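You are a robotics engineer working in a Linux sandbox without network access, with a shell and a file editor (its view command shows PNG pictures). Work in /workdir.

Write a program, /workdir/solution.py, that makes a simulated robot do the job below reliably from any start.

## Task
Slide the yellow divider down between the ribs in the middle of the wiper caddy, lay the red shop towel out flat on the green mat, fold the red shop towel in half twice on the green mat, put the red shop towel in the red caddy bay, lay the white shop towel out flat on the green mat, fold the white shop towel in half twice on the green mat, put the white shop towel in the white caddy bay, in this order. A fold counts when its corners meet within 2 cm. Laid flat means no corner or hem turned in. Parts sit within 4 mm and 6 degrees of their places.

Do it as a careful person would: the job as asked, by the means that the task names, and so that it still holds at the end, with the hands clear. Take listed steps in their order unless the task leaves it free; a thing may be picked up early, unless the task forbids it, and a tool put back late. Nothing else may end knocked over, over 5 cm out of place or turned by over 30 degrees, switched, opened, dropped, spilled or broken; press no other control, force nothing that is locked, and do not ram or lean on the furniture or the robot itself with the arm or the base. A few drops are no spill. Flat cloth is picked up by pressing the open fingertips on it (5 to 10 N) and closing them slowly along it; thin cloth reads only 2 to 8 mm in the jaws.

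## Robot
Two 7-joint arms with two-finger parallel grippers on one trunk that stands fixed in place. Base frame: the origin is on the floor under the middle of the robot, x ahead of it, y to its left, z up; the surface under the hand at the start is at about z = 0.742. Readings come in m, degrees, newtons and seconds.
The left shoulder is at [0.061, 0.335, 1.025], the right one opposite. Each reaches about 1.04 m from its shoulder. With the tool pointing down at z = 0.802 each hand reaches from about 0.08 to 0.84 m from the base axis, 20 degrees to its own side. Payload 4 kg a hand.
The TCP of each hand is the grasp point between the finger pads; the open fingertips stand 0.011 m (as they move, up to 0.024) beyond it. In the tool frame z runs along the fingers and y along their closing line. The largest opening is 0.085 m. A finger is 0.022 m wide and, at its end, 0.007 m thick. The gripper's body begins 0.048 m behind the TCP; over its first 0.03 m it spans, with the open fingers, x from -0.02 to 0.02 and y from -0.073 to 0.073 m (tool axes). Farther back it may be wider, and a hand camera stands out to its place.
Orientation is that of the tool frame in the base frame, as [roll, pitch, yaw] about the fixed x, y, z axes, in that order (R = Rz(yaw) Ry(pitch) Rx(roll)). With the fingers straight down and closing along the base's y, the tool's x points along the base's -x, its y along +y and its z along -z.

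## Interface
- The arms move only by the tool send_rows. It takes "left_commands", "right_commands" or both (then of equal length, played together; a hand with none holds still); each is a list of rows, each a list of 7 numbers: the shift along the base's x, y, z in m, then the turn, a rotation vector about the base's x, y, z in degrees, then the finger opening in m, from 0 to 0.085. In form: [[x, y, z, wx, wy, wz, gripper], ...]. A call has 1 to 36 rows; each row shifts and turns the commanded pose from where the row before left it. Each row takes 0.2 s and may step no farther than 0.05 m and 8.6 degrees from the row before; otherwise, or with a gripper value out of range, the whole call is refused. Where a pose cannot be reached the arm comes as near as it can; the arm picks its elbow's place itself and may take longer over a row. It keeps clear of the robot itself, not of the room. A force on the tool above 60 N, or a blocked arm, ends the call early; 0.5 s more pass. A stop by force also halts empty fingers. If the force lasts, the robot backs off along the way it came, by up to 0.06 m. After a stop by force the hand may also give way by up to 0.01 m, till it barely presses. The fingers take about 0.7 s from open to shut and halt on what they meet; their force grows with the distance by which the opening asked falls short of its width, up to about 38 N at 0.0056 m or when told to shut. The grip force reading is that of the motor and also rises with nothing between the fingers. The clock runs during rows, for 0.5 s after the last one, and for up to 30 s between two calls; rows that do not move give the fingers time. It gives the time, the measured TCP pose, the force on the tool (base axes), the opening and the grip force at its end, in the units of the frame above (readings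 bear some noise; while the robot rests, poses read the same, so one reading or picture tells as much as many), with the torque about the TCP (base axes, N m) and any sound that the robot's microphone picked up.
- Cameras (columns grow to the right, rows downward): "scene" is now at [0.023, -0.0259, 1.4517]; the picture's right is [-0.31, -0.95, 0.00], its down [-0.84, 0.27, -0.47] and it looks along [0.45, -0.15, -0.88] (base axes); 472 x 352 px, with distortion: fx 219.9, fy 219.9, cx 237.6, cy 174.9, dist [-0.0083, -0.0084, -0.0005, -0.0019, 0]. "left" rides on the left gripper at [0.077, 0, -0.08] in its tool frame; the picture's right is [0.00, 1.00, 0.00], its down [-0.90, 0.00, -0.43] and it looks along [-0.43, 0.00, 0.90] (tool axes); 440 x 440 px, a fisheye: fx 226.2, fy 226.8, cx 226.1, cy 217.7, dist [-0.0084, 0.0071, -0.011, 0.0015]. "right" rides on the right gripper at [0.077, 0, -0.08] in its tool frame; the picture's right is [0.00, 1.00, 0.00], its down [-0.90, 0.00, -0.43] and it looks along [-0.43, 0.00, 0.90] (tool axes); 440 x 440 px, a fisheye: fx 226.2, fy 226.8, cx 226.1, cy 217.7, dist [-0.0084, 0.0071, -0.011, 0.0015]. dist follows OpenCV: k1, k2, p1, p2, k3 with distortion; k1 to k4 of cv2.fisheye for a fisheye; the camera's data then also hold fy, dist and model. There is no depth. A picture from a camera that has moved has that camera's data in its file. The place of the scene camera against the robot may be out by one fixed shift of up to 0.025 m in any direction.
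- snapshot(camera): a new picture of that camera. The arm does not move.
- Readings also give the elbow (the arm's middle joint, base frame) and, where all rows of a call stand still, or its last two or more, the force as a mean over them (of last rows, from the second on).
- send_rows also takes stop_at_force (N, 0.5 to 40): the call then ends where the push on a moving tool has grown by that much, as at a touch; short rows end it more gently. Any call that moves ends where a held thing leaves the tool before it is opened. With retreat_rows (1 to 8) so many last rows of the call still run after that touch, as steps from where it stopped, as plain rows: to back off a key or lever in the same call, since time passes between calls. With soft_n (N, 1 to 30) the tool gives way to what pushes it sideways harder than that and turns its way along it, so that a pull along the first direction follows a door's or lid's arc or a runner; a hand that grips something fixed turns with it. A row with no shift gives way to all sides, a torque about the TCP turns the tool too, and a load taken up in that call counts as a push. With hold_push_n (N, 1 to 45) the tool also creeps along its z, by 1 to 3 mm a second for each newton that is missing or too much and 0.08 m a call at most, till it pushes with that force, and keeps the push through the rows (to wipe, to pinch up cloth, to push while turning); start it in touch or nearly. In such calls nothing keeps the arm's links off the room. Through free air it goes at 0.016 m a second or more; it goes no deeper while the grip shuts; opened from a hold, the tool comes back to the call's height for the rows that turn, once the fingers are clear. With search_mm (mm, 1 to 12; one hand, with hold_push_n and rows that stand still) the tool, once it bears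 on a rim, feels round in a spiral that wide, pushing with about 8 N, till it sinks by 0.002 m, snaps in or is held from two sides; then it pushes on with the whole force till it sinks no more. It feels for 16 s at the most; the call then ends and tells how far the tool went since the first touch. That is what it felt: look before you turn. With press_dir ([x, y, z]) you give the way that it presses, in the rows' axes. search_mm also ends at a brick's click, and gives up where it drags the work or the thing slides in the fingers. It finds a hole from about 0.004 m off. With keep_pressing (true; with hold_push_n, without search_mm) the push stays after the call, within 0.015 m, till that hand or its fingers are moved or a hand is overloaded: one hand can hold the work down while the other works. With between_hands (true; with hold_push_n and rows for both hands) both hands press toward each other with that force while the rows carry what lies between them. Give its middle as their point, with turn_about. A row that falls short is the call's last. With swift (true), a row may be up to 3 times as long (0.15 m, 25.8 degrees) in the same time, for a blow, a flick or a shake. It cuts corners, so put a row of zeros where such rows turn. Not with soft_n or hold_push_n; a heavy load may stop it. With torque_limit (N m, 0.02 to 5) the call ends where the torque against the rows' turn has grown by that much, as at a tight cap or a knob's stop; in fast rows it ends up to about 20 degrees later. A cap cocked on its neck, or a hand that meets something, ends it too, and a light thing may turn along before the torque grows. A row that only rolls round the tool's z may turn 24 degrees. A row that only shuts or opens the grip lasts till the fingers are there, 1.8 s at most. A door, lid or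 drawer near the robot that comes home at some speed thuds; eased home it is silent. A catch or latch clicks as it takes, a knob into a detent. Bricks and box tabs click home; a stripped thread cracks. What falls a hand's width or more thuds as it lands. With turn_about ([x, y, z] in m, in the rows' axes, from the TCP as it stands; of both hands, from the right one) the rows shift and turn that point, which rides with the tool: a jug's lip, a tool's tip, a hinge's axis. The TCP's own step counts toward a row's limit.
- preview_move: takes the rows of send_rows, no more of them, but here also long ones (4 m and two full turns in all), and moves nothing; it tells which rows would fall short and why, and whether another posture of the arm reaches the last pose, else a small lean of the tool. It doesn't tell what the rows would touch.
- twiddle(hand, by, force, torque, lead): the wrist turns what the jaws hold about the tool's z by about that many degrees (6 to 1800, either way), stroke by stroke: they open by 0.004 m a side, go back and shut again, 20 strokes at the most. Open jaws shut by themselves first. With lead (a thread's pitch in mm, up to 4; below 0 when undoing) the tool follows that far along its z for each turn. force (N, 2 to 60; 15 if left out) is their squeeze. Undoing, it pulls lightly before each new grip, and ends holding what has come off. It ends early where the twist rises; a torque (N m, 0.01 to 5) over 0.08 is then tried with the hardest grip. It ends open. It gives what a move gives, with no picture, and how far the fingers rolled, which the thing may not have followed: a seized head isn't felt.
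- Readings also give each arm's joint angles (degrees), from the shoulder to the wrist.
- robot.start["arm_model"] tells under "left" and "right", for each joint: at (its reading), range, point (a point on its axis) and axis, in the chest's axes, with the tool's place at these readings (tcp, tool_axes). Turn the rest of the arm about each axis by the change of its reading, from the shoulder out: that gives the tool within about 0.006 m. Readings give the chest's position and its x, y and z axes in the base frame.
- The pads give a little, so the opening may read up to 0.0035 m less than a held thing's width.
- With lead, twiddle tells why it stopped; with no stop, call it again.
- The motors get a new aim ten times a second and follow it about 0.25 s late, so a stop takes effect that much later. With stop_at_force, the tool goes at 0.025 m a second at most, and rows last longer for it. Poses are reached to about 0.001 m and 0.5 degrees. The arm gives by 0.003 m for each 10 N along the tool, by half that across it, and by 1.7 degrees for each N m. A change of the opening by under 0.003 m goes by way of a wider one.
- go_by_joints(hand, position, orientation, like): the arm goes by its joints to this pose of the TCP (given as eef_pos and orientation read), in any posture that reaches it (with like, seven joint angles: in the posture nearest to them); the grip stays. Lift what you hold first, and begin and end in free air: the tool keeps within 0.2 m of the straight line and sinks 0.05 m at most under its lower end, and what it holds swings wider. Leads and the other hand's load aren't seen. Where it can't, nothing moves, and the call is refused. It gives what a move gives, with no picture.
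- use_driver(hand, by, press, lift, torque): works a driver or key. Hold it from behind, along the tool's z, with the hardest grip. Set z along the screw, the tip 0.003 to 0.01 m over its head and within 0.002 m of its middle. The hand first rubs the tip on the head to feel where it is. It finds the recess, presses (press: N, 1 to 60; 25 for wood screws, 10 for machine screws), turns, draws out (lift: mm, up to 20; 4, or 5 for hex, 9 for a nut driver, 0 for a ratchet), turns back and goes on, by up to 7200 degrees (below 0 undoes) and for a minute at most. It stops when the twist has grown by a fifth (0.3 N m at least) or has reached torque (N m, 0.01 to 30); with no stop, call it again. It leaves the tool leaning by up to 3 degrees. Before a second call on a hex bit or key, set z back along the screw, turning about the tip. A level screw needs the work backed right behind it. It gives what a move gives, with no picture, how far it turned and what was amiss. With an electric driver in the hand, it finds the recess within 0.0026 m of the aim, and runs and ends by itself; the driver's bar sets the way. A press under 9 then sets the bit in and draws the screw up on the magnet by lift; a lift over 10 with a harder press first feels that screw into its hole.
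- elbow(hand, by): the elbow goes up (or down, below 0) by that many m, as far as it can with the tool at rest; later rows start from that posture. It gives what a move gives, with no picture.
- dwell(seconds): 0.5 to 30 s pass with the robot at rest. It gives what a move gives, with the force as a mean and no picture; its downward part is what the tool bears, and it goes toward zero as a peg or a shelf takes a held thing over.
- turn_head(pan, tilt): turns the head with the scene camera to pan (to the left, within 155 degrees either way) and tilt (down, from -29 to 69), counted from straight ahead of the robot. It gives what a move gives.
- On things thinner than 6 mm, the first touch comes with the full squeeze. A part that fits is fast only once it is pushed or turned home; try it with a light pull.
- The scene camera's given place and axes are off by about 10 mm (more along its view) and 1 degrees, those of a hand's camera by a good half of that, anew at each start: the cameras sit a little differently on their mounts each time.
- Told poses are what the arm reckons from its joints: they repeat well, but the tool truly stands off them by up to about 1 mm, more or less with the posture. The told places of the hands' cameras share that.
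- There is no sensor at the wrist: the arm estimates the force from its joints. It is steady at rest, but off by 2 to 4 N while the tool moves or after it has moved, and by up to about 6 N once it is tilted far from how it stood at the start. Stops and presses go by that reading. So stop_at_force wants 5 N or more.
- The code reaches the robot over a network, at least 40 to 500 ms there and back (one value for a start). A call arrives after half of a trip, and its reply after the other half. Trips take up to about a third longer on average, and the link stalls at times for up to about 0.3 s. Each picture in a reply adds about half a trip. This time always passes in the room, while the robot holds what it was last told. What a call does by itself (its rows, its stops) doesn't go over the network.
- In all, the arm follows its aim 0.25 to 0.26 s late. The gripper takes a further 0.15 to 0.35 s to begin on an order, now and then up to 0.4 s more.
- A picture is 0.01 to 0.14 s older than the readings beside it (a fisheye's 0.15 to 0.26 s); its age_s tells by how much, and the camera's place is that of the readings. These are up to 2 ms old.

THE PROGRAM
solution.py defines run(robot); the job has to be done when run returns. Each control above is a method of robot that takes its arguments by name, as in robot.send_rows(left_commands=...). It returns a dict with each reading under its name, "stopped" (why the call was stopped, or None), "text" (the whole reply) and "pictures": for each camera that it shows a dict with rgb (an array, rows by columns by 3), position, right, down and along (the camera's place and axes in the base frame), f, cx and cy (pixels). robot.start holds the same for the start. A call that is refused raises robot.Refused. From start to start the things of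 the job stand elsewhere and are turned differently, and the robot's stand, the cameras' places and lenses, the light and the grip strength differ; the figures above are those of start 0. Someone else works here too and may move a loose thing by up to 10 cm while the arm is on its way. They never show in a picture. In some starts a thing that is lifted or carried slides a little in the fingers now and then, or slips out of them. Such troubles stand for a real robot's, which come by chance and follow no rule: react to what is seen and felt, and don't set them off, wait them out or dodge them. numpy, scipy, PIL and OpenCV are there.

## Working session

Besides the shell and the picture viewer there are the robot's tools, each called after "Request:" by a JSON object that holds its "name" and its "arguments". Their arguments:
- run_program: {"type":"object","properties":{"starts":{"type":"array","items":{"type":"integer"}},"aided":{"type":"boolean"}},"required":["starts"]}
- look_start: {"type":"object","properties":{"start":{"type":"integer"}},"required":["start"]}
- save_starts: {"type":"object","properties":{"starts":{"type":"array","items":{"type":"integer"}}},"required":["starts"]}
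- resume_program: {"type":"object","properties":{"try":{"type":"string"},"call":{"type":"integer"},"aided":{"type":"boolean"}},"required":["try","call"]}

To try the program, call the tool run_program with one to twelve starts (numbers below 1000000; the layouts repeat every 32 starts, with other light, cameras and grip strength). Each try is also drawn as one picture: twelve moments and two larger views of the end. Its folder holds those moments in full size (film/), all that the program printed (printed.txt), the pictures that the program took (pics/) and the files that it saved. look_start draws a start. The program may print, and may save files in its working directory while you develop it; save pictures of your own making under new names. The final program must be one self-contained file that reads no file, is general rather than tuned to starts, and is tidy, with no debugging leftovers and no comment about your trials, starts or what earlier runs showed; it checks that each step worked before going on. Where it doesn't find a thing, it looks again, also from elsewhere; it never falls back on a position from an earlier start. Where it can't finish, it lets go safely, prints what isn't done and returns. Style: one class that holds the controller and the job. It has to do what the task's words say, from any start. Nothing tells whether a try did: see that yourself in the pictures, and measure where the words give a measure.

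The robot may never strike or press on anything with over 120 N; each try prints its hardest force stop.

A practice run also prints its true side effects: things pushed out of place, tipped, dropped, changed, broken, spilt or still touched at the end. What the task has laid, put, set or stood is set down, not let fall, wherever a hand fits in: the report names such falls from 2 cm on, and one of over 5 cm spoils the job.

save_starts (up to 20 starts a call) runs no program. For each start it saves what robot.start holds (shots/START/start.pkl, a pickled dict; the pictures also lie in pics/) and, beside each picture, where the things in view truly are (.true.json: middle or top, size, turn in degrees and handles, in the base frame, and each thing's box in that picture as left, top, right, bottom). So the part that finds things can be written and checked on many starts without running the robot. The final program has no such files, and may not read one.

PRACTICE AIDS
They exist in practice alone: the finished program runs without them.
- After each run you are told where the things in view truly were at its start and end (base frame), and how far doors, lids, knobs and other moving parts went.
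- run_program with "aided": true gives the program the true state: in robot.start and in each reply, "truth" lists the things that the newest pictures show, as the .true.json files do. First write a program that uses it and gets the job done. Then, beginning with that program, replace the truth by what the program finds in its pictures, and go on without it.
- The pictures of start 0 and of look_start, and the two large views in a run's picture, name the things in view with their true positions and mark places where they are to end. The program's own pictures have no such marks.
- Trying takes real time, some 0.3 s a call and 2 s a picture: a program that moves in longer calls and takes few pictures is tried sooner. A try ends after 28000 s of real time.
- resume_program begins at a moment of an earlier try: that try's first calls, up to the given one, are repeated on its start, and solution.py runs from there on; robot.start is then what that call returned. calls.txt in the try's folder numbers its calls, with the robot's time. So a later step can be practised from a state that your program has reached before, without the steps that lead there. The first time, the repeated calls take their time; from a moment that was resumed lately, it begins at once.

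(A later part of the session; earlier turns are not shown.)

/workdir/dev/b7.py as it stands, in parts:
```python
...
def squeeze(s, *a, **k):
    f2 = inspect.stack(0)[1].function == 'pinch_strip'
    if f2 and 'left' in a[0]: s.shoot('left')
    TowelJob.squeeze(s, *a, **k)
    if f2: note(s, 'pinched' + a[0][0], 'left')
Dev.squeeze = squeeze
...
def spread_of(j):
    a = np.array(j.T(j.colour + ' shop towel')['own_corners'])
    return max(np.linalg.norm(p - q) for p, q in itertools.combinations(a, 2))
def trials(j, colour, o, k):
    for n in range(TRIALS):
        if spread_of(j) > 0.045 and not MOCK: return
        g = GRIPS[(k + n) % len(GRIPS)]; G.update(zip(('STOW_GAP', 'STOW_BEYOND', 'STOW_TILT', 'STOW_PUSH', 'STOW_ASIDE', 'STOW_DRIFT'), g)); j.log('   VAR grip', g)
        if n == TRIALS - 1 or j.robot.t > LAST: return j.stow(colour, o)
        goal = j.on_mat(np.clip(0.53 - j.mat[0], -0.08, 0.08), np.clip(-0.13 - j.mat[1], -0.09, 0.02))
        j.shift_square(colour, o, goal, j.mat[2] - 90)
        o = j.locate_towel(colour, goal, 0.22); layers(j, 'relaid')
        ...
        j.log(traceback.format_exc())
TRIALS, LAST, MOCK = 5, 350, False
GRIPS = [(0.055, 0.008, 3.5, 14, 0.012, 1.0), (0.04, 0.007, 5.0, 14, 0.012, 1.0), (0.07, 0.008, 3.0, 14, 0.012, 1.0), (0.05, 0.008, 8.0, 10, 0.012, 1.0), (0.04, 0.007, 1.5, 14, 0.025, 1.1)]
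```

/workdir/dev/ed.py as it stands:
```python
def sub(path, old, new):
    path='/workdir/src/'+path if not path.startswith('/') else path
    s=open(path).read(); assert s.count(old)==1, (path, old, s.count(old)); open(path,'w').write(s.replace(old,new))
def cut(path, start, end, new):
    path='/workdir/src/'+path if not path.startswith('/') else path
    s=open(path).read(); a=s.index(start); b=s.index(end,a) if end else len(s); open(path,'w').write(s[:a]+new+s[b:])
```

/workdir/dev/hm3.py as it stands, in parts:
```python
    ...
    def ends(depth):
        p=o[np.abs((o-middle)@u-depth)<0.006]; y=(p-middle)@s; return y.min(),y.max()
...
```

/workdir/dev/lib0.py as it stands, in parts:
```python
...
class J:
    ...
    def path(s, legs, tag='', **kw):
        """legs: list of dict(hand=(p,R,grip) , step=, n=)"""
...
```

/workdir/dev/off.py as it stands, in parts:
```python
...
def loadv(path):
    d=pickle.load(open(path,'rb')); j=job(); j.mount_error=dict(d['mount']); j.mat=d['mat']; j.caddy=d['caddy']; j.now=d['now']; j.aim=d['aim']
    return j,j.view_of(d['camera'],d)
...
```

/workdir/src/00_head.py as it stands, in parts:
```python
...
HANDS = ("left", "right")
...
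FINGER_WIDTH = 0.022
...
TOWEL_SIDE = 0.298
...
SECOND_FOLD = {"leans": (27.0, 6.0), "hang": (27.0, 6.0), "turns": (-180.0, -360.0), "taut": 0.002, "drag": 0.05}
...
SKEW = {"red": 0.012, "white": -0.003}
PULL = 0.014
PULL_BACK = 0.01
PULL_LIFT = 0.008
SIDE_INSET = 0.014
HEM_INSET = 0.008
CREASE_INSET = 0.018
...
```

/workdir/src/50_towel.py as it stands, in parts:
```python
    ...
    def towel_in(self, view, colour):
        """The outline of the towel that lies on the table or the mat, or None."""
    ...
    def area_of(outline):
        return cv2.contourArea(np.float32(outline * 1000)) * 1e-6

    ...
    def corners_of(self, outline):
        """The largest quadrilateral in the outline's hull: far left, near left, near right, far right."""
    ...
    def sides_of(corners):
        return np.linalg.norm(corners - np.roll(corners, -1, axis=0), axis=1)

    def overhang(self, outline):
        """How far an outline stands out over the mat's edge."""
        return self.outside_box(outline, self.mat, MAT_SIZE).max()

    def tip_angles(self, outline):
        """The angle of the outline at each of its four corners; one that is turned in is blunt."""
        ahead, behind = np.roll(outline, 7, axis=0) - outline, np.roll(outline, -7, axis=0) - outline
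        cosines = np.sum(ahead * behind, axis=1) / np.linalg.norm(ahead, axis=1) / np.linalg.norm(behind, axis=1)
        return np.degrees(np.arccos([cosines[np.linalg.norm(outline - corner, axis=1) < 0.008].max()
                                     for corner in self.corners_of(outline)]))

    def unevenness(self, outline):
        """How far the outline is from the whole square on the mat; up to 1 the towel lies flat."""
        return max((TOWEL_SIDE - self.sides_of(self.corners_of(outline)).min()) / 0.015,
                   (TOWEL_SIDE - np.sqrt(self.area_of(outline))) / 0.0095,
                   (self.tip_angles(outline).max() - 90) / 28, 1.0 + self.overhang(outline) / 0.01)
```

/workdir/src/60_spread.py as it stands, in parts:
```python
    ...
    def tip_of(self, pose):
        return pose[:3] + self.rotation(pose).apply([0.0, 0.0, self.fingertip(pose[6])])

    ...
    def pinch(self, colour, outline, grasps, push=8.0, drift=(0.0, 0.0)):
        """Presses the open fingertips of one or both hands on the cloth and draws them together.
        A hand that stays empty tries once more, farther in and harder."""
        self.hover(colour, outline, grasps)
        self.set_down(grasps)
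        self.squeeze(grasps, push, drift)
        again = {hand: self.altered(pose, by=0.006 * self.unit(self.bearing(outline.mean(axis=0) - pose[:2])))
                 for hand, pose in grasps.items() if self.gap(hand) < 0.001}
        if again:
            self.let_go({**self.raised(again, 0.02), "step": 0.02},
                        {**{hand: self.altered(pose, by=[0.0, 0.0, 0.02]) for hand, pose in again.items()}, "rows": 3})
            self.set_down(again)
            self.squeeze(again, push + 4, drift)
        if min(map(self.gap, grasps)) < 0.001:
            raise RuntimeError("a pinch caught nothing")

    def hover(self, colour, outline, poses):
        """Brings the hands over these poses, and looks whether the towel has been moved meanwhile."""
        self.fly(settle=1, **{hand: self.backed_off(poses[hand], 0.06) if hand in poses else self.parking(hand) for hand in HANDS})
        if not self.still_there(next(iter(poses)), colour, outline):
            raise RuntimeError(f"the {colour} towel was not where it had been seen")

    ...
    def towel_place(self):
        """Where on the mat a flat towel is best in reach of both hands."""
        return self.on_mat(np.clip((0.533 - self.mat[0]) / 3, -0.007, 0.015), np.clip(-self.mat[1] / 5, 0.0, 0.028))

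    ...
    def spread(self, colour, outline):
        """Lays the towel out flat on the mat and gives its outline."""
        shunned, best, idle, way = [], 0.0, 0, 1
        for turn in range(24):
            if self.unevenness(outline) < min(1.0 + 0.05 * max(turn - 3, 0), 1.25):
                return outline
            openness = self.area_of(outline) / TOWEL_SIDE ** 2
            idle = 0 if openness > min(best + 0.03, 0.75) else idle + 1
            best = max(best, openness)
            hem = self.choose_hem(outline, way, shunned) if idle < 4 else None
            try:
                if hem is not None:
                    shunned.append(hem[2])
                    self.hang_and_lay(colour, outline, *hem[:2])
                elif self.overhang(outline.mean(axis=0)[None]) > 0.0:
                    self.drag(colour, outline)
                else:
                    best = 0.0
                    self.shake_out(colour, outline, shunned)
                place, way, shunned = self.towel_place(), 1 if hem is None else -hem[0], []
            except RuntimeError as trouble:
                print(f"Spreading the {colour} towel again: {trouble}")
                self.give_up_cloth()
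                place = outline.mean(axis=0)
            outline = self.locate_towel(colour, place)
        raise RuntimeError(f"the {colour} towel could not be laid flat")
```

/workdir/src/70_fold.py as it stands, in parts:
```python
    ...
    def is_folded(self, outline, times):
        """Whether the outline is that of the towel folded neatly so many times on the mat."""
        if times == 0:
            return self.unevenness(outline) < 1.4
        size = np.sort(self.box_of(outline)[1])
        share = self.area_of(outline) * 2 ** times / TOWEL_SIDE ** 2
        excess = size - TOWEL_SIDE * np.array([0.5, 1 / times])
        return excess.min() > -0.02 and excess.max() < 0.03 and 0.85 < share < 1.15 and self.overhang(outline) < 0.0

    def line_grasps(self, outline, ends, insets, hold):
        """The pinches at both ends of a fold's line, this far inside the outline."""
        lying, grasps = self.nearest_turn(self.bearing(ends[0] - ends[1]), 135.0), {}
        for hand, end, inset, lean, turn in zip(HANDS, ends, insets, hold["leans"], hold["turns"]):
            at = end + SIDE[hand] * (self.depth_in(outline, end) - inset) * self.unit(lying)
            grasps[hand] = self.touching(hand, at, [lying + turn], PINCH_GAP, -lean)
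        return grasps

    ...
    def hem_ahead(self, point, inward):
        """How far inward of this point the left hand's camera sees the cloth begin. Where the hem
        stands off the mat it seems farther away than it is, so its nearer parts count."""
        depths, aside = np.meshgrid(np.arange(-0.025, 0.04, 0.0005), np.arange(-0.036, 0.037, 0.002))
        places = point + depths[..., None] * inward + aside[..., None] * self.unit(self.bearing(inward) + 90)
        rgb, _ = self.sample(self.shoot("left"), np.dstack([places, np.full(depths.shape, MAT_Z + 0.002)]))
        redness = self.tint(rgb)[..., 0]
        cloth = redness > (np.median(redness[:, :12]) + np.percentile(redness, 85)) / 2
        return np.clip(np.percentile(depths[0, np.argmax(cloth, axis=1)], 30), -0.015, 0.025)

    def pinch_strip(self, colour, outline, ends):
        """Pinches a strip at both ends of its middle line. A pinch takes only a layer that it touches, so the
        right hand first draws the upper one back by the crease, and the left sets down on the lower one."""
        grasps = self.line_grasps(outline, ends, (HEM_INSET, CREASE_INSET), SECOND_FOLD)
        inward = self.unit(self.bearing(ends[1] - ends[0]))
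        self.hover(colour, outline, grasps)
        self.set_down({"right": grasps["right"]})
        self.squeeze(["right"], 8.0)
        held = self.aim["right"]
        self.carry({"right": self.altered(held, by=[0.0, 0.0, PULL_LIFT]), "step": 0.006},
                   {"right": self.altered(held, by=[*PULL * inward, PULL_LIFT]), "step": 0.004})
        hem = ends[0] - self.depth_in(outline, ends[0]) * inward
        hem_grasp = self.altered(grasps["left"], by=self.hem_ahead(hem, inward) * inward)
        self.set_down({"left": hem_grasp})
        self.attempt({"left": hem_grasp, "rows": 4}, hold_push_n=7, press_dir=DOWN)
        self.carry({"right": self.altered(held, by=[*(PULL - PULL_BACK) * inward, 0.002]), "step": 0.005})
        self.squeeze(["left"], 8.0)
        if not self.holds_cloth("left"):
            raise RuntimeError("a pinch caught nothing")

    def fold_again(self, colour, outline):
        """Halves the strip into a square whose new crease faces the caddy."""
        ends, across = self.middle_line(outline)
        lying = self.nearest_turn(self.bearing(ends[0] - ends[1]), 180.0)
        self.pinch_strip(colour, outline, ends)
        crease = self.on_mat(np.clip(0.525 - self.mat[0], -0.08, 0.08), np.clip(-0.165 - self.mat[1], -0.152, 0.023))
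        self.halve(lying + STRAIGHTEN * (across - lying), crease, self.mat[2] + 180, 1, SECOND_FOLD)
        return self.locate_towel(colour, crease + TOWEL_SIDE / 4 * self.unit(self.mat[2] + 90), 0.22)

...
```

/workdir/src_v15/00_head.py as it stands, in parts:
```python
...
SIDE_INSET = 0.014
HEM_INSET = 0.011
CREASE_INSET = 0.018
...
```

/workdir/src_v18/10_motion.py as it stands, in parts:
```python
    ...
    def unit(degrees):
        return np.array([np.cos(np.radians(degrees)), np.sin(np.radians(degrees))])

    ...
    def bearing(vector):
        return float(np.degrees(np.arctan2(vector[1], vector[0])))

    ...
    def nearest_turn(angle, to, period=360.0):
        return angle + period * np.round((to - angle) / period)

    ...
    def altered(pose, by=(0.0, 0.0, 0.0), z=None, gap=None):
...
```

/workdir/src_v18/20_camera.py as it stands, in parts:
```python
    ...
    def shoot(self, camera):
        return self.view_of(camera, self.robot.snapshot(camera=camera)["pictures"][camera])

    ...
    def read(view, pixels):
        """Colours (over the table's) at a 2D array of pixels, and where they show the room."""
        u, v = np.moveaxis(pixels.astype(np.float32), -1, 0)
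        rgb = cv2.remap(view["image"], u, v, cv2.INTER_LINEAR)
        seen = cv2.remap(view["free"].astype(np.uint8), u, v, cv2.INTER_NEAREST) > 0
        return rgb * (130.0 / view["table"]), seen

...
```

View /workdir/pics/m.png

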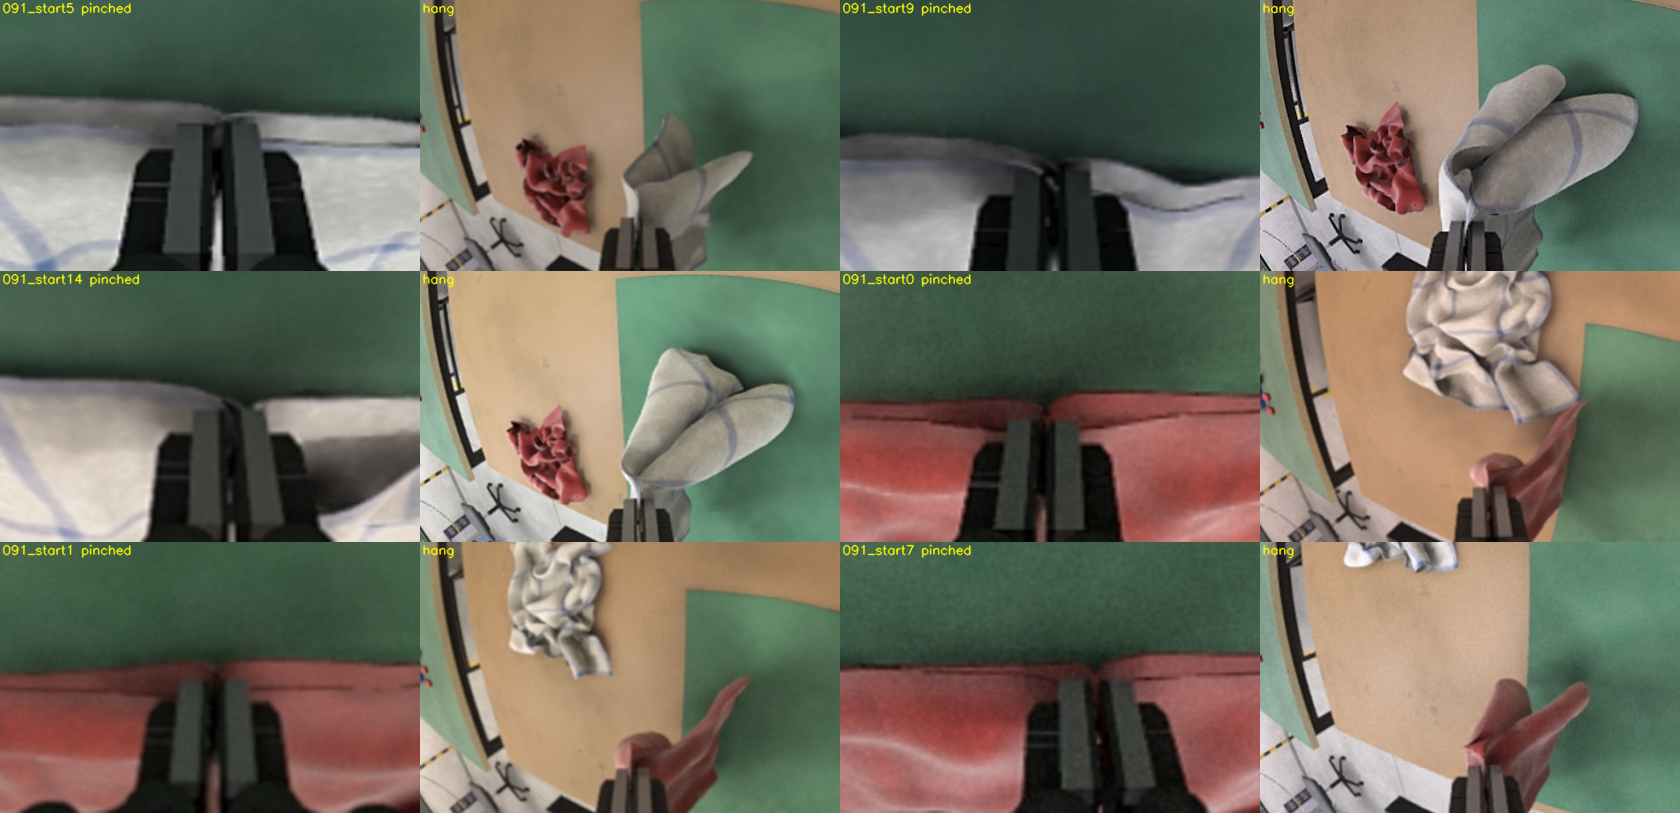

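```bash
cd /workdir && python3 dev/seq.py 094_start0:red 094_start14:white 094_start17:red; for s in 0 14 17 3 7; do grep -h 'DO \|uneven' runs/094_start$s/log.txt | cut -c4-50 | tr '\n' ';' | sed 's/unevenness = //g; s/\([0-9]\.[0-9][0-9]\)[0-9]*/\1/g'; echo; done
```

```text
DO locate_caddy t 35.9;DO spread t 42.6;22.46;DO drag t 42.6;8.61;DO hang_and_lay t 73.2;6.79;DO hang_and_lay t 112.4;7.64;DO hang_and_lay t 158.3;0.76;DO fold_once t 205.7;DO set_skew t 205.7;DO pull_apart t 205.7;1.48;
DO locate_caddy t 43.8;DO spread t 49.9;32.76;DO drag t 49.9;7.34;DO hang_and_lay t 86.5;3.13;DO hang_and_lay t 127.8;1.82;DO hang_and_lay t 169.2;1.25;DO hang_and_lay t 202.1;1.49;DO hang_and_lay t 242.8;
DO locate_caddy t 35.6;DO spread t 42.2;21.39;DO drag t 42.2;8.26;DO hang_and_lay t 72.0;1.19;DO hang_and_lay t 114.6;1.00;DO hang_and_lay t 154.6;0.80;DO fold_once t 197.6;DO set_skew t 197.6;DO pull_apart t 197.6;1.00;DO fold_again t 252.6;
DO locate_caddy t 43.4;DO spread t 51.2;26.07;DO drag t 51.2;3.38;DO hang_and_lay t 81.8;1.71;DO hang_and_lay t 126.0;0.53;DO fold_once t 162.3;DO set_skew t 162.3;DO pull_apart t 162.3;0.70;DO fold_again t 216.9;
DO locate_caddy t 43.5;DO spread t 51.7;26.63;DO drag t 51.7;8.36;DO hang_and_lay t 85.3;2.20;DO hang_and_lay t 131.7;0.56;DO fold_once t 176.1;DO set_skew t 176.1;DO pull_apart t 176.1;0.93;DO fold_again t 233.9;DO stow t 371.1;
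```

View /workdir/pics/m.png

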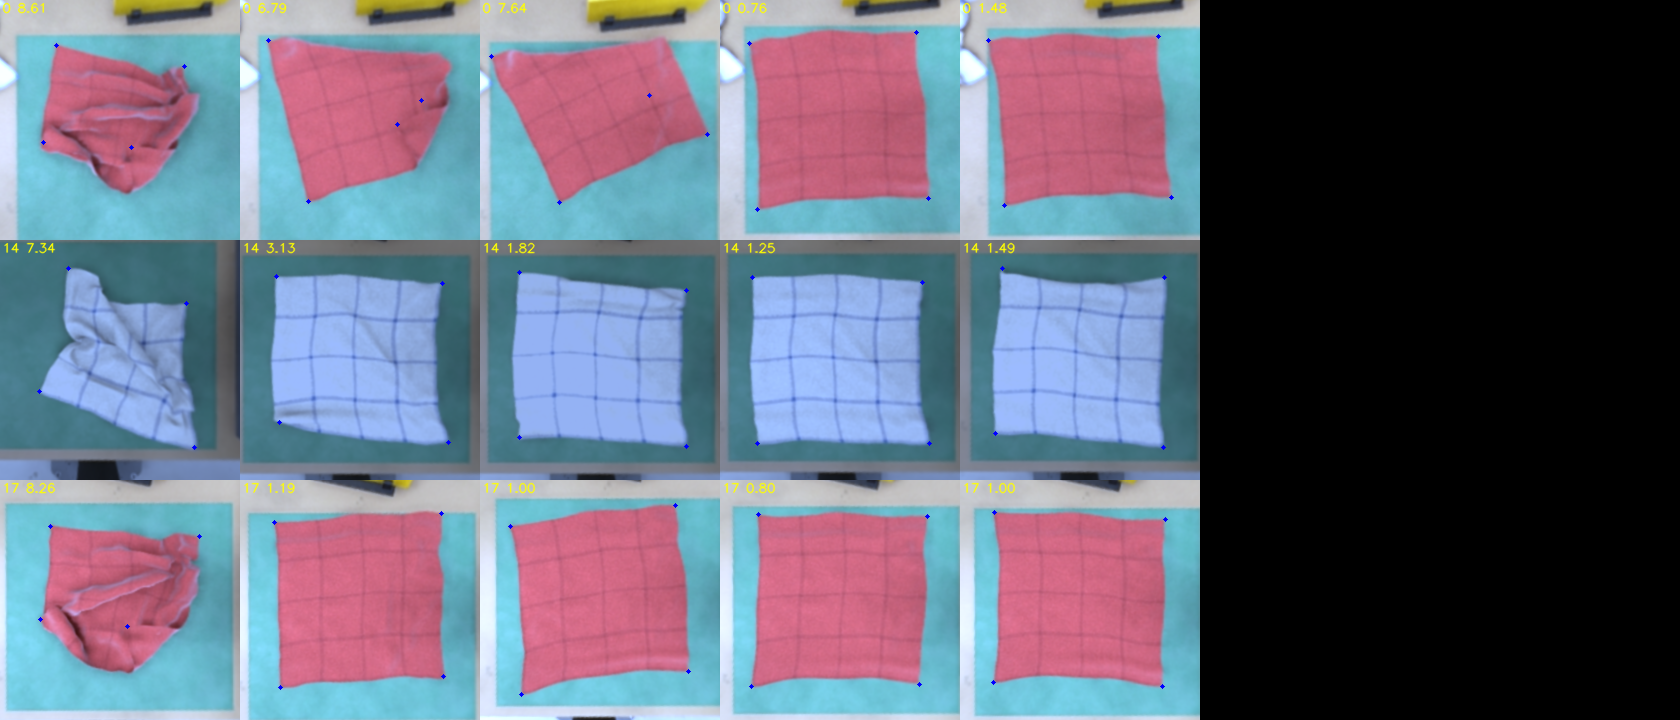

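```bash
cd /workdir && cat > /tmp/t3.py <<'EOF'
import sys; sys.path.insert(0,'dev')
from off import *
for r,c in (('094_start0','red'),('094_start14','white'),('094_start17','red'),('093_start2','white'),('093_start3','white'),('094_start2','white'),('094_start9','white')):
    for f in sorted(glob.glob(f'runs/{r}/v*_look.pkl')):
        j,v=loadv(f)
        if j.mat is None or j.caddy is None: continue
        o=j.towel_in(v,c)
        if o is None or j.area_of(o)<0.07: continue
        t=[x for x in j.now.get('truth',[]) if c+' shop' in str(x.get('name'))] if isinstance(j.now.get('truth'),list) else []
        print(r,f[-20:-15],'side %.2f area %.2f tip %.2f over %.2f'%((TOWEL_SIDE-j.sides_of(j.corners_of(o)).min())/0.015,(TOWEL_SIDE-np.sqrt(j.area_of(o)))/0.0095,(j.tip_angles(o).max()-90)/28,1+j.overhang(o)/0.01), t[0]['lies_open'] if t else '', t[0]['top_z'] if t else '')
EOF
python3 /tmp/t3.py
```

```text
094_start0 v0074 side 0.76 area 0.69 tip 0.77 over 0.22  
094_start0 v0080 side 1.27 area 1.48 tip 0.56 over 0.74  
094_start14 v0050 side 3.13 area 1.71 tip 0.73 over -2.35  
094_start14 v0064 side 1.83 area 1.51 tip 0.61 over -2.04  
094_start14 v0077 side 1.26 area 0.71 tip 0.74 over -2.01  
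094_start14 v0091 side 1.07 area 1.49 tip 0.66 over -1.57  
094_start17 v0045 side 0.88 area 1.13 tip 0.77 over 1.19  
094_start17 v0058 side 0.63 area 1.00 tip 0.87 over -0.21  
094_start17 v0072 side 0.68 area 0.80 tip 0.46 over -0.13  
094_start17 v0078 side 0.62 area 1.00 tip 0.48 over 0.22  
093_start2 v0032 side 3.13 area 3.06 tip 0.61 over 0.99  
093_start2 v0045 side 2.24 area 1.88 tip 0.97 over 0.02  
093_start2 v0059 side 0.90 area 1.02 tip 0.67 over 1.00  
093_start2 v0072 side 0.60 area 1.16 tip 0.57 over 0.94  
093_start2 v0087 side 1.17 area 1.45 tip 0.28 over 0.99  
093_start3 v0045 side 2.43 area 1.89 tip 0.77 over -1.53  
093_start3 v0058 side 0.22 area 0.54 tip 0.56 over 0.96  
093_start3 v0072 side 0.45 area 0.95 tip 0.42 over 0.91  
094_start2 v0045 side 0.96 area 1.16 tip 1.13 over -2.35  
094_start2 v0058 side 0.76 area 0.86 tip 0.77 over -1.50  
094_start2 v0064 side 0.60 area 0.86 tip 0.67 over 0.98  
094_start9 v0032 side 3.43 area 3.20 tip 0.46 over -1.97  
094_start9 v0046 side 1.25 area 1.28 tip 0.87 over -0.42  
094_start9 v0059 side 0.62 area 0.97 tip 0.76 over -2.36  
094_start9 v0065 side 0.56 area 0.76 tip 0.95 over -2.00  
```

```bash
cd /workdir && cat > /tmp/e.py <<'EOF'
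import sys; sys.path.insert(0,'dev')
from ed import *
sub('50_towel.py','.min()) / 0.015,','.min()) / 0.017,')
sub('50_towel.py','/ 0.0095,','/ 0.011,')
sub('50_towel.py','1.0 + self.overhang(outline) / 0.01','0.7 + self.overhang(outline) / 0.01')
sub('60_spread.py','-0.007, 0.015)','-0.007, 0.007)')
sub('60_spread.py','max(turn - 3, 0), 1.25)','max(turn - 3, 0), 1.15)')
sub('70_fold.py','self.unevenness(outline) < 1.4','self.unevenness(outline) < 1.45')
cut('70_fold.py','    def pinch_strip(','    def fold_again(','''    def pinch_strip(self, colour, outline, ends, across):
        """Pinches a strip at both ends of its middle line. A pinch is sure only of the layer that it touches,
        so the left hand leans and sets the edges of its fingertips on the rim of the lower one."""
        lying = self.nearest_turn(self.bearing(ends[0] - ends[1]), 180.0)
        slant = self.nearest_turn(across, lying, 180.0) - lying
        grasps = self.line_grasps(outline, ends, (HEM_INSET, CREASE_INSET), SECOND_FOLD, slant * np.array(UNTWIST))
        self.hover(colour, outline, grasps)
        inward = self.unit(grasps["left"][3])
        edge = self.tip_of(grasps["left"])[:2] - 0.45 * FINGER_WIDTH * inward
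        grasps["left"] = self.altered(grasps["left"], by=(self.hem_ahead(edge, inward) + HEM_OVERLAP) * inward)
        self.take_up(outline, grasps)

''')
sub('70_fold.py','self.pinch_strip(colour, outline, ends)','self.pinch_strip(colour, outline, ends, across)')
sub('70_fold.py','insets, hold):\n        """The pinches at both ends of a fold\'s line, this far inside the outline."""','insets, hold, twists=(0.0, 0.0)):\n        """The pinches at both ends of a fold\'s line, this far inside the outline and turned against that line."""')
sub('70_fold.py','zip(HANDS, ends, insets, hold["leans"], hold["turns"]):','zip(HANDS, ends, insets, hold["leans"], np.add(hold["turns"], twists)):')
sub('70_fold.py','30), -0.015, 0.025)','30), -0.012, 0.003)')
sub('60_spread.py','''        """Presses the open fingertips of one or both hands on the cloth and draws them together.
        A hand that stays empty tries once more, farther in and harder."""
        self.hover(colour, outline, grasps)
''','''        self.hover(colour, outline, grasps)
        self.take_up(outline, grasps, push, drift)

    def take_up(self, outline, grasps, push=8.0, drift=(0.0, 0.0)):
        """Presses the open fingertips of one or both hands on the cloth and draws them together.
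        A hand that stays empty tries once more, farther in and harder."""
''')
sub('00_head.py','PULL = 0.014\nPULL_BACK = 0.01\nPULL_LIFT = 0.008\n','UNTWIST = (1.8, 1.8)\nHEM_OVERLAP = 0.0065\n')
sub('00_head.py','HEM_INSET = 0.008','HEM_INSET = 0.01')
s=open('/workdir/dev/b7.py').read()
s=s.replace("""    f2 = inspect.stack(0)[1].function == 'pinch_strip'
    if f2 and 'left' in a[0]: s.shoot('left')""","""    f2 = inspect.stack(0)[2].function == 'pinch_strip'
    if f2: s.shoot('left')""").replace("'pinched' + a[0][0]","'pinched'")
s=s[:s.index('GRIPS = ')]+"GRIPS = [(0.07, 0.008, 3.0, 14, 0.012, 1.0), (0.06, 0.008, 8.0, 10, 0.012, 1.0), (0.07, 0.012, 6.0, 10, 0.025, 1.0)]\n"
s=s.replace('TRIALS, LAST, MOCK = 5, 350','TRIALS, LAST, MOCK = 4, 315').replace('spread_of(j) > 0.045','spread_of(j) > 0.035')
open('/workdir/dev/b7.py','w').write(s)
EOF
python3 /tmp/e.py; grep -n "def middle_line" -A12 src/70_fold.py | head -0
cat > dev/var.py <<'EOF'
BATCH = [0,1,7,15,17,2,3,9,14,5,13,16]
WHITE = [2,3,9,14,5,13,16]
VARY = dict(UNTWIST=(1, [(1.8, 1.8), (1.8, 3.5)]), HEM_OVERLAP=(2, [0.006, 0.008]))
EOF
./mk.sh dev/state.py dev/b4.py dev/b7.py dev/e73.py dev/args.py /tmp/m.py && python3 dev/mock.py runs/070_start1/v0078* 2>&1 | tail -5 | cut -c1-200; grep -h "middle_line" runs/094_start{1,5}/log.txt | sed 's/.*) = //' | cut -c1-200;  ./mk.sh dev/b4.py dev/b7.py dev/var.py
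```

```text
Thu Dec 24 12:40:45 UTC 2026
14
mock time 190
(([ 0.4364 -0.0587], [ 0.5897 -0.0675]), 179.3999)
(([ 0.4373 -0.0504], [ 0.5889 -0.0382]), 180.0185)
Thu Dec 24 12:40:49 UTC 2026
```

Request:
{"name": "run_program", "arguments": {"starts": [0,1,7,15,17,2,3,9,14,5,13,16], "aided": true}}

```text
start 0: the program ran to its end; ended at 268 s after 110 calls; force stops 0; side effects: none; picture: runs/095_start0/film.png
truly, at the start (base frame, m): yellow divider middle [0.709, -0.208, 0.774], turned -84.0 degrees; red shop towel middle [0.43, 0.181, 0.754], its own corners [[0.352, 0.239, 0.746], [0.381, 0.156, 0.766], [0.532, 0.128, 0.741], [0.481, 0.27, 0.741]], 28% lying open; green mat top [0.483, -0.14, 0.742], turned -90.0 degrees; red caddy bay top [0.62, -0.475, 0.744], turned -90.0 degrees; white shop towel middle [0.657, 0.178, 0.751], its own corners [[0.567, 0.087, 0.741], [0.718, 0.078, 0.741], [0.767, 0.245, 0.741], [0.629, 0.257, 0.759]], 33% lying open; white caddy bay top [0.42, -0.475, 0.744], turned -90.0 degrees; wiper caddy middle [0.52, -0.475, 0.762], turned -90.0 degrees; divider rest middle [0.709, -0.208, 0.751], turned -84.0 degrees
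truly, at the end (base frame, m): yellow divider middle [0.709, -0.208, 0.774], turned -84.0 degrees; red shop towel middle [0.518, -0.129, 0.75], its own corners [[0.422, -0.092, 0.745], [0.459, -0.06, 0.743], [0.429, -0.088, 0.743], [0.428, -0.081, 0.743]], 25% lying open; green mat top [0.483, -0.14, 0.742], turned -90.0 degrees; red caddy bay top [0.62, -0.475, 0.744], turned -90.0 degrees; white shop towel middle [0.656, 0.175, 0.751], its own corners [[0.586, 0.06, 0.743], [0.718, 0.078, 0.741], [0.767, 0.245, 0.741], [0.628, 0.254, 0.761]], 36% lying open; white caddy bay top [0.42, -0.475, 0.744], turned -90.0 degrees; divider rest middle [0.709, -0.208, 0.751], turned -84.0 degrees; wiper caddy middle [0.52, -0.475, 0.762], turned -90.0 degrees

start 1: the program ran to its end; ended at 270 s after 109 calls; force stops 0; side effects: none; picture: runs/095_start1/film.png
truly, at the start (base frame, m): yellow divider middle [0.764, -0.128, 0.774], turned -91.0 degrees; red shop towel middle [0.404, 0.232, 0.754], its own corners [[0.333, 0.3, 0.747], [0.352, 0.215, 0.766], [0.497, 0.167, 0.741], [0.465, 0.313, 0.741]], 27% lying open; green mat top [0.483, -0.09, 0.742], turned -90.0 degrees; red caddy bay top [0.62, -0.425, 0.744], turned -90.0 degrees; white shop towel middle [0.653, 0.291, 0.751], its own corners [[0.562, 0.201, 0.741], [0.713, 0.191, 0.741], [0.751, 0.347, 0.741], [0.627, 0.369, 0.76]], 33% lying open; white caddy bay top [0.42, -0.425, 0.744], turned -90.0 degrees; wiper caddy middle [0.52, -0.425, 0.762], turned -90.0 degrees; divider rest middle [0.764, -0.128, 0.751], turned -91.0 degrees
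truly, at the end (base frame, m): yellow divider middle [0.764, -0.128, 0.774], turned -91.0 degrees; red shop towel middle [0.525, -0.123, 0.753], its own corners [[0.446, -0.058, 0.746], [0.465, -0.065, 0.743], [0.474, -0.05, 0.744], [0.44, -0.067, 0.743]], 24% lying open; green mat top [0.483, -0.09, 0.742], turned -90.0 degrees; red caddy bay top [0.62, -0.425, 0.744], turned -90.0 degrees; white shop towel middle [0.653, 0.29, 0.751], its own corners [[0.566, 0.194, 0.741], [0.713, 0.191, 0.741], [0.751, 0.347, 0.741], [0.627, 0.369, 0.76]], 33% lying open; white caddy bay top [0.42, -0.425, 0.744], turned -90.0 degrees; wiper caddy middle [0.52, -0.425, 0.762], turned -90.0 degrees; divider rest middle [0.764, -0.128, 0.751], turned -91.0 degrees

start 7: the program ran to its end; ended at 327 s after 110 calls; force stops 0; side effects: none; picture: runs/095_start7/film.png
truly, at the start (base frame, m): yellow divider middle [0.864, -0.214, 0.774], turned -97.0 degrees; red shop towel middle [0.503, 0.275, 0.754], its own corners [[0.449, 0.359, 0.749], [0.448, 0.271, 0.767], [0.577, 0.189, 0.741], [0.581, 0.339, 0.741]], 27% lying open; green mat top [0.583, -0.09, 0.742], turned -90.0 degrees; red caddy bay top [0.72, -0.425, 0.744], turned -90.0 degrees; white shop towel middle [0.78, 0.276, 0.751], its own corners [[0.687, 0.188, 0.741], [0.837, 0.175, 0.741], [0.879, 0.331, 0.741], [0.754, 0.355, 0.759]], 33% lying open; white caddy bay top [0.52, -0.425, 0.744], turned -90.0 degrees; wiper caddy middle [0.62, -0.425, 0.762], turned -90.0 degrees
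truly, at the end (base frame, m): yellow divider middle [0.864, -0.214, 0.774], turned -97.0 degrees; red shop towel middle [0.511, -0.087, 0.757], its own corners [[0.403, -0.081, 0.743], [0.442, -0.047, 0.745], [0.484, -0.037, 0.743], [0.484, -0.004, 0.743]], 27% lying open; green mat top [0.583, -0.09, 0.742], turned -90.0 degrees; red caddy bay top [0.72, -0.425, 0.744], turned -90.0 degrees; white shop towel middle [0.78, 0.276, 0.751], its own corners [[0.687, 0.188, 0.741], [0.837, 0.175, 0.741], [0.879, 0.331, 0.741], [0.754, 0.355, 0.759]], 33% lying open; white caddy bay top [0.52, -0.425, 0.744], turned -90.0 degrees; wiper caddy middle [0.62, -0.425, 0.762], turned -90.0 degrees; divider rest middle [0.864, -0.214, 0.751], turned -97.0 degrees

start 15: the program ran to its end; ended at 244 s after 97 calls; force stops 0; side effects: none; picture: runs/095_start15/film.png
truly, at the start (base frame, m): yellow divider middle [0.788, -0.224, 0.774], turned -115.0 degrees; red shop towel middle [0.486, 0.179, 0.754], its own corners [[0.413, 0.244, 0.747], [0.435, 0.159, 0.767], [0.582, 0.117, 0.741], [0.544, 0.263, 0.741]], 27% lying open; green mat top [0.533, -0.14, 0.742], turned -90.0 degrees; red caddy bay top [0.67, -0.475, 0.744], turned -90.0 degrees; white shop towel middle [0.759, 0.221, 0.751], its own corners [[0.714, 0.101, 0.742], [0.855, 0.154, 0.741], [0.826, 0.315, 0.741], [0.701, 0.283, 0.76]], 34% lying open; white caddy bay top [0.47, -0.475, 0.744], turned -90.0 degrees; wiper caddy middle [0.57, -0.475, 0.762], turned -90.0 degrees; divider rest middle [0.788, -0.224, 0.751], turned -115.0 degrees
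truly, at the end (base frame, m): yellow divider middle [0.788, -0.224, 0.774], turned -115.0 degrees; red shop towel middle [0.563, -0.064, 0.75], its own corners [[0.452, -0.007, 0.743], [0.452, -0.019, 0.743], [0.602, -0.006, 0.743], [0.604, 0.048, 0.743]], 34% lying open; green mat top [0.533, -0.14, 0.742], turned -90.0 degrees; red caddy bay top [0.67, -0.475, 0.744], turned -90.0 degrees; white shop towel middle [0.759, 0.221, 0.751], its own corners [[0.714, 0.101, 0.742], [0.855, 0.154, 0.741], [0.826, 0.315, 0.741], [0.701, 0.283, 0.76]], 34% lying open; white caddy bay top [0.47, -0.475, 0.744], turned -90.0 degrees; divider rest middle [0.788, -0.224, 0.751], turned -115.0 degrees; wiper caddy middle [0.57, -0.475, 0.762], turned -90.0 degrees

start 17: the program ran to its end; ended at 311 s after 122 calls; force stops 0; side effects: none; picture: runs/095_start17/film.png
truly, at the start (base frame, m): yellow divider middle [0.729, -0.026, 0.774], turned -102.0 degrees; red shop towel middle [0.368, 0.276, 0.754], its own corners [[0.304, 0.35, 0.747], [0.314, 0.262, 0.767], [0.454, 0.201, 0.741], [0.437, 0.351, 0.741]], 27% lying open; green mat top [0.483, -0.04, 0.742], turned -90.0 degrees; red caddy bay top [0.62, -0.375, 0.744], turned -90.0 degrees; white shop towel middle [0.674, 0.358, 0.751], its own corners [[0.612, 0.247, 0.741], [0.759, 0.279, 0.741], [0.752, 0.44, 0.741], [0.625, 0.428, 0.76]], 33% lying open; white caddy bay top [0.42, -0.375, 0.744], turned -90.0 degrees; wiper caddy middle [0.52, -0.375, 0.762], turned -90.0 degrees; divider rest middle [0.729, -0.026, 0.751], turned -102.0 degrees
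truly, at the end (base frame, m): yellow divider middle [0.729, -0.026, 0.774], turned -102.0 degrees; red shop towel middle [0.523, -0.127, 0.746], its own corners [[0.434, -0.077, 0.743], [0.454, -0.048, 0.743], [0.455, -0.055, 0.744], [0.454, -0.065, 0.744]], 27% lying open; green mat top [0.483, -0.04, 0.742], turned -90.0 degrees; red caddy bay top [0.62, -0.375, 0.744], turned -90.0 degrees; white shop towel middle [0.674, 0.358, 0.751], its own corners [[0.612, 0.247, 0.741], [0.759, 0.279, 0.741], [0.752, 0.44, 0.741], [0.625, 0.428, 0.76]], 33% lying open; white caddy bay top [0.42, -0.375, 0.744], turned -90.0 degrees; wiper caddy middle [0.52, -0.375, 0.762], turned -90.0 degrees; divider rest middle [0.729, -0.026, 0.751], turned -102.0 degrees

start 2: the program ran to its end; ended at 227 s after 97 calls; force stops 0; side effects: none; picture: runs/095_start2/film.png
truly, at the start (base frame, m): yellow divider middle [0.848, -0.038, 0.774], turned -89.0 degrees; red shop towel middle [0.525, 0.362, 0.754], its own corners [[0.45, 0.425, 0.747], [0.475, 0.34, 0.766], [0.622, 0.301, 0.741], [0.58, 0.447, 0.741]], 27% lying open; green mat top [0.583, -0.04, 0.742], turned -90.0 degrees; red caddy bay top [0.72, -0.375, 0.744], turned -90.0 degrees; white shop towel middle [0.758, 0.326, 0.751], its own corners [[0.697, 0.214, 0.742], [0.844, 0.247, 0.741], [0.828, 0.402, 0.74], [0.708, 0.394, 0.759]], 33% lying open; white caddy bay top [0.52, -0.375, 0.744], turned -90.0 degrees; wiper caddy middle [0.62, -0.375, 0.762], turned -90.0 degrees
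truly, at the end (base frame, m): yellow divider middle [0.848, -0.038, 0.774], turned -89.0 degrees; red shop towel middle [0.526, 0.361, 0.754], its own corners [[0.45, 0.425, 0.747], [0.475, 0.34, 0.767], [0.621, 0.29, 0.741], [0.58, 0.447, 0.741]], 28% lying open; green mat top [0.583, -0.04, 0.742], turned -90.0 degrees; red caddy bay top [0.72, -0.375, 0.744], turned -90.0 degrees; white shop towel middle [0.521, -0.087, 0.746], its own corners [[0.429, -0.034, 0.743], [0.432, -0.045, 0.746], [0.462, -0.007, 0.745], [0.45, -0.02, 0.745]], 28% lying open; white caddy bay top [0.52, -0.375, 0.744], turned -90.0 degrees; wiper caddy middle [0.62, -0.375, 0.762], turned -90.0 degrees; divider rest middle [0.848, -0.038, 0.751], turned -89.0 degrees

start 3: the program ran to its end; ended at 312 s after 111 calls; force stops 0; side effects: none; picture: runs/095_start3/film.png
truly, at the start (base frame, m): yellow divider middle [0.84, -0.081, 0.774], turned -69.0 degrees; red shop towel middle [0.538, 0.328, 0.754], its own corners [[0.468, 0.396, 0.746], [0.486, 0.31, 0.767], [0.632, 0.263, 0.741], [0.599, 0.41, 0.741]], 27% lying open; green mat top [0.583, -0.04, 0.742], turned -90.0 degrees; red caddy bay top [0.72, -0.375, 0.744], turned -90.0 degrees; white shop towel middle [0.779, 0.315, 0.751], its own corners [[0.72, 0.202, 0.741], [0.866, 0.238, 0.741], [0.857, 0.402, 0.741], [0.728, 0.383, 0.76]], 33% lying open; white caddy bay top [0.52, -0.375, 0.744], turned -90.0 degrees; wiper caddy middle [0.62, -0.375, 0.762], turned -90.0 degrees
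truly, at the end (base frame, m): yellow divider middle [0.84, -0.081, 0.774], turned -69.0 degrees; red shop towel middle [0.538, 0.326, 0.753], its own corners [[0.468, 0.396, 0.746], [0.486, 0.31, 0.767], [0.608, 0.229, 0.741], [0.599, 0.41, 0.741]], 28% lying open; green mat top [0.583, -0.04, 0.742], turned -90.0 degrees; red caddy bay top [0.72, -0.375, 0.744], turned -90.0 degrees; white shop towel middle [0.525, -0.132, 0.748], its own corners [[0.436, -0.062, 0.743], [0.439, -0.071, 0.745], [0.458, -0.064, 0.75], [0.481, -0.063, 0.75]], 25% lying open; white caddy bay top [0.52, -0.375, 0.744], turned -90.0 degrees; wiper caddy middle [0.62, -0.375, 0.762], turned -90.0 degrees; divider rest middle [0.84, -0.081, 0.751], turned -69.0 degrees

start 9: the program ran to its end; ended at 343 s after 124 calls; force stops 0; side effects: none; picture: runs/095_start9/film.png
truly, at the start (base frame, m): yellow divider middle [0.777, -0.09, 0.774], turned -87.0 degrees; red shop towel middle [0.486, 0.334, 0.754], its own corners [[0.401, 0.383, 0.747], [0.44, 0.304, 0.767], [0.593, 0.293, 0.741], [0.527, 0.427, 0.741]], 27% lying open; green mat top [0.533, -0.04, 0.742], turned -90.0 degrees; red caddy bay top [0.67, -0.375, 0.744], turned -90.0 degrees; white shop towel middle [0.725, 0.263, 0.751], its own corners [[0.642, 0.167, 0.741], [0.793, 0.169, 0.741], [0.83, 0.339, 0.741], [0.692, 0.339, 0.76]], 33% lying open; white caddy bay top [0.47, -0.375, 0.744], turned -90.0 degrees; wiper caddy middle [0.57, -0.375, 0.762], turned -90.0 degrees
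truly, at the end (base frame, m): yellow divider middle [0.777, -0.09, 0.774], turned -87.0 degrees; red shop towel middle [0.486, 0.334, 0.754], its own corners [[0.402, 0.383, 0.747], [0.44, 0.304, 0.767], [0.593, 0.293, 0.741], [0.527, 0.427, 0.741]], 27% lying open; green mat top [0.533, -0.04, 0.742], turned -90.0 degrees; red caddy bay top [0.67, -0.375, 0.744], turned -90.0 degrees; white shop towel middle [0.537, -0.075, 0.748], its own corners [[0.44, -0.014, 0.743], [0.507, 0.005, 0.743], [0.516, 0.021, 0.75], [0.473, -0.01, 0.746]], 30% lying open; white caddy bay top [0.47, -0.375, 0.744], turned -90.0 degrees; wiper caddy middle [0.57, -0.375, 0.762], turned -90.0 degrees; divider rest middle [0.777, -0.09, 0.751], turned -87.0 degrees

start 14: the program ran to its end; ended at 282 s after 116 calls; force stops 0; side effects: none; picture: runs/095_start14/film.png
truly, at the start (base frame, m): yellow divider middle [0.775, 0.025, 0.774], turned -104.0 degrees; red shop towel middle [0.444, 0.368, 0.754], its own corners [[0.36, 0.42, 0.747], [0.397, 0.34, 0.767], [0.549, 0.323, 0.741], [0.487, 0.46, 0.741]], 27% lying open; green mat top [0.533, 0.01, 0.742], turned -90.0 degrees; red caddy bay top [0.67, -0.325, 0.744], turned -90.0 degrees; white shop towel middle [0.734, 0.416, 0.751], its own corners [[0.71, 0.291, 0.741], [0.84, 0.365, 0.741], [0.785, 0.519, 0.741], [0.665, 0.467, 0.76]], 34% lying open; white caddy bay top [0.47, -0.325, 0.744], turned -90.0 degrees; wiper caddy middle [0.57, -0.325, 0.762], turned -90.0 degrees
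truly, at the end (base frame, m): yellow divider middle [0.775, 0.025, 0.774], turned -104.0 degrees; red shop towel middle [0.444, 0.368, 0.754], its own corners [[0.36, 0.42, 0.747], [0.397, 0.34, 0.767], [0.549, 0.323, 0.741], [0.487, 0.46, 0.741]], 27% lying open; green mat top [0.533, 0.01, 0.742], turned -90.0 degrees; red caddy bay top [0.67, -0.325, 0.744], turned -90.0 degrees; white shop towel middle [0.521, -0.075, 0.75], its own corners [[0.443, -0.007, 0.743], [0.452, -0.004, 0.746], [0.437, -0.021, 0.743], [0.472, -0.012, 0.747]], 24% lying open; white caddy bay top [0.47, -0.325, 0.744], turned -90.0 degrees; wiper caddy middle [0.57, -0.325, 0.762], turned -90.0 degrees; divider rest middle [0.775, 0.025, 0.751], turned -104.0 degrees

start 5: the program ran to its end; ended at 277 s after 119 calls; force stops 0; side effects: none; picture: runs/095_start5/film.png
truly, at the start (base frame, m): yellow divider middle [0.79, -0.019, 0.774], turned -86.0 degrees; red shop towel middle [0.454, 0.328, 0.754], its own corners [[0.39, 0.403, 0.747], [0.4, 0.315, 0.767], [0.539, 0.252, 0.741], [0.523, 0.401, 0.741]], 27% lying open; green mat top [0.533, -0.04, 0.742], turned -90.0 degrees; red caddy bay top [0.67, -0.375, 0.744], turned -90.0 degrees; white shop towel middle [0.745, 0.324, 0.751], its own corners [[0.643, 0.249, 0.741], [0.788, 0.216, 0.741], [0.852, 0.365, 0.741], [0.729, 0.408, 0.76]], 33% lying open; white caddy bay top [0.47, -0.375, 0.744], turned -90.0 degrees; wiper caddy middle [0.57, -0.375, 0.762], turned -90.0 degrees; divider rest middle [0.79, -0.019, 0.751], turned -86.0 degrees
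truly, at the end (base frame, m): yellow divider middle [0.79, -0.019, 0.774], turned -86.0 degrees; red shop towel middle [0.454, 0.328, 0.754], its own corners [[0.39, 0.403, 0.747], [0.4, 0.315, 0.767], [0.539, 0.252, 0.741], [0.523, 0.401, 0.741]], 27% lying open; green mat top [0.533, -0.04, 0.742], turned -90.0 degrees; red caddy bay top [0.67, -0.375, 0.744], turned -90.0 degrees; white shop towel middle [0.524, -0.136, 0.748], its own corners [[0.44, -0.058, 0.743], [0.442, -0.065, 0.746], [0.473, -0.065, 0.746], [0.48, -0.064, 0.747]], 27% lying open; white caddy bay top [0.47, -0.375, 0.744], turned -90.0 degrees; wiper caddy middle [0.57, -0.375, 0.762], turned -90.0 degrees; divider rest middle [0.79, -0.019, 0.751], turned -86.0 degrees

start 13: the program ran to its end; ended at 235 s after 99 calls; force stops 0; side effects: none; picture: runs/095_start13/film.png
truly, at the start (base frame, m): yellow divider middle [0.758, -0.046, 0.774], turned -86.0 degrees; red shop towel middle [0.487, 0.326, 0.754], its own corners [[0.403, 0.378, 0.746], [0.44, 0.297, 0.767], [0.594, 0.284, 0.741], [0.53, 0.418, 0.741]], 28% lying open; green mat top [0.533, -0.04, 0.742], turned -90.0 degrees; red caddy bay top [0.67, -0.375, 0.744], turned -90.0 degrees; white shop towel middle [0.719, 0.283, 0.751], its own corners [[0.658, 0.171, 0.742], [0.804, 0.204, 0.741], [0.796, 0.366, 0.741], [0.67, 0.352, 0.759]], 33% lying open; white caddy bay top [0.47, -0.375, 0.744], turned -90.0 degrees; wiper caddy middle [0.57, -0.375, 0.762], turned -90.0 degrees; divider rest middle [0.758, -0.046, 0.751], turned -86.0 degrees
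truly, at the end (base frame, m): yellow divider middle [0.758, -0.046, 0.774], turned -86.0 degrees; red shop towel middle [0.487, 0.325, 0.753], its own corners [[0.403, 0.378, 0.746], [0.44, 0.297, 0.767], [0.59, 0.266, 0.741], [0.53, 0.418, 0.741]], 28% lying open; green mat top [0.533, -0.04, 0.742], turned -90.0 degrees; red caddy bay top [0.67, -0.375, 0.744], turned -90.0 degrees; white shop towel middle [0.517, -0.086, 0.749], its own corners [[0.411, -0.047, 0.743], [0.459, -0.006, 0.743], [0.464, -0.003, 0.744], [0.445, -0.028, 0.743]], 29% lying open; white caddy bay top [0.47, -0.375, 0.744], turned -90.0 degrees; wiper caddy middle [0.57, -0.375, 0.762], turned -90.0 degrees; divider rest middle [0.758, -0.046, 0.751], turned -86.0 degrees

start 16: the program ran to its end; ended at 259 s after 109 calls; force stops 0; side effects: none; picture: runs/095_start16/film.png
truly, at the start (base frame, m): yellow divider middle [0.784, -0.115, 0.774], turned -108.0 degrees; red shop towel middle [0.457, 0.257, 0.754], its own corners [[0.394, 0.331, 0.747], [0.404, 0.244, 0.767], [0.525, 0.177, 0.751], [0.527, 0.331, 0.741]], 26% lying open; green mat top [0.533, -0.04, 0.742], turned -90.0 degrees; red caddy bay top [0.67, -0.375, 0.744], turned -90.0 degrees; white shop towel middle [0.73, 0.332, 0.751], its own corners [[0.691, 0.21, 0.742], [0.829, 0.27, 0.741], [0.791, 0.427, 0.741], [0.669, 0.389, 0.76]], 33% lying open; white caddy bay top [0.47, -0.375, 0.744], turned -90.0 degrees; wiper caddy middle [0.57, -0.375, 0.762], turned -90.0 degrees
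truly, at the end (base frame, m): yellow divider middle [0.784, -0.115, 0.774], turned -108.0 degrees; red shop towel middle [0.456, 0.25, 0.753], its own corners [[0.396, 0.333, 0.746], [0.403, 0.244, 0.767], [0.501, 0.133, 0.743], [0.529, 0.334, 0.741]], 30% lying open; green mat top [0.533, -0.04, 0.742], turned -90.0 degrees; red caddy bay top [0.67, -0.375, 0.744], turned -90.0 degrees; white shop towel middle [0.522, -0.107, 0.747], its own corners [[0.441, -0.036, 0.743], [0.447, -0.034, 0.746], [0.459, -0.028, 0.745], [0.502, -0.041, 0.747]], 26% lying open; white caddy bay top [0.47, -0.375, 0.744], turned -90.0 degrees; wiper caddy middle [0.57, -0.375, 0.762], turned -90.0 degrees; divider rest middle [0.784, -0.115, 0.751], turned -108.0 degrees
```

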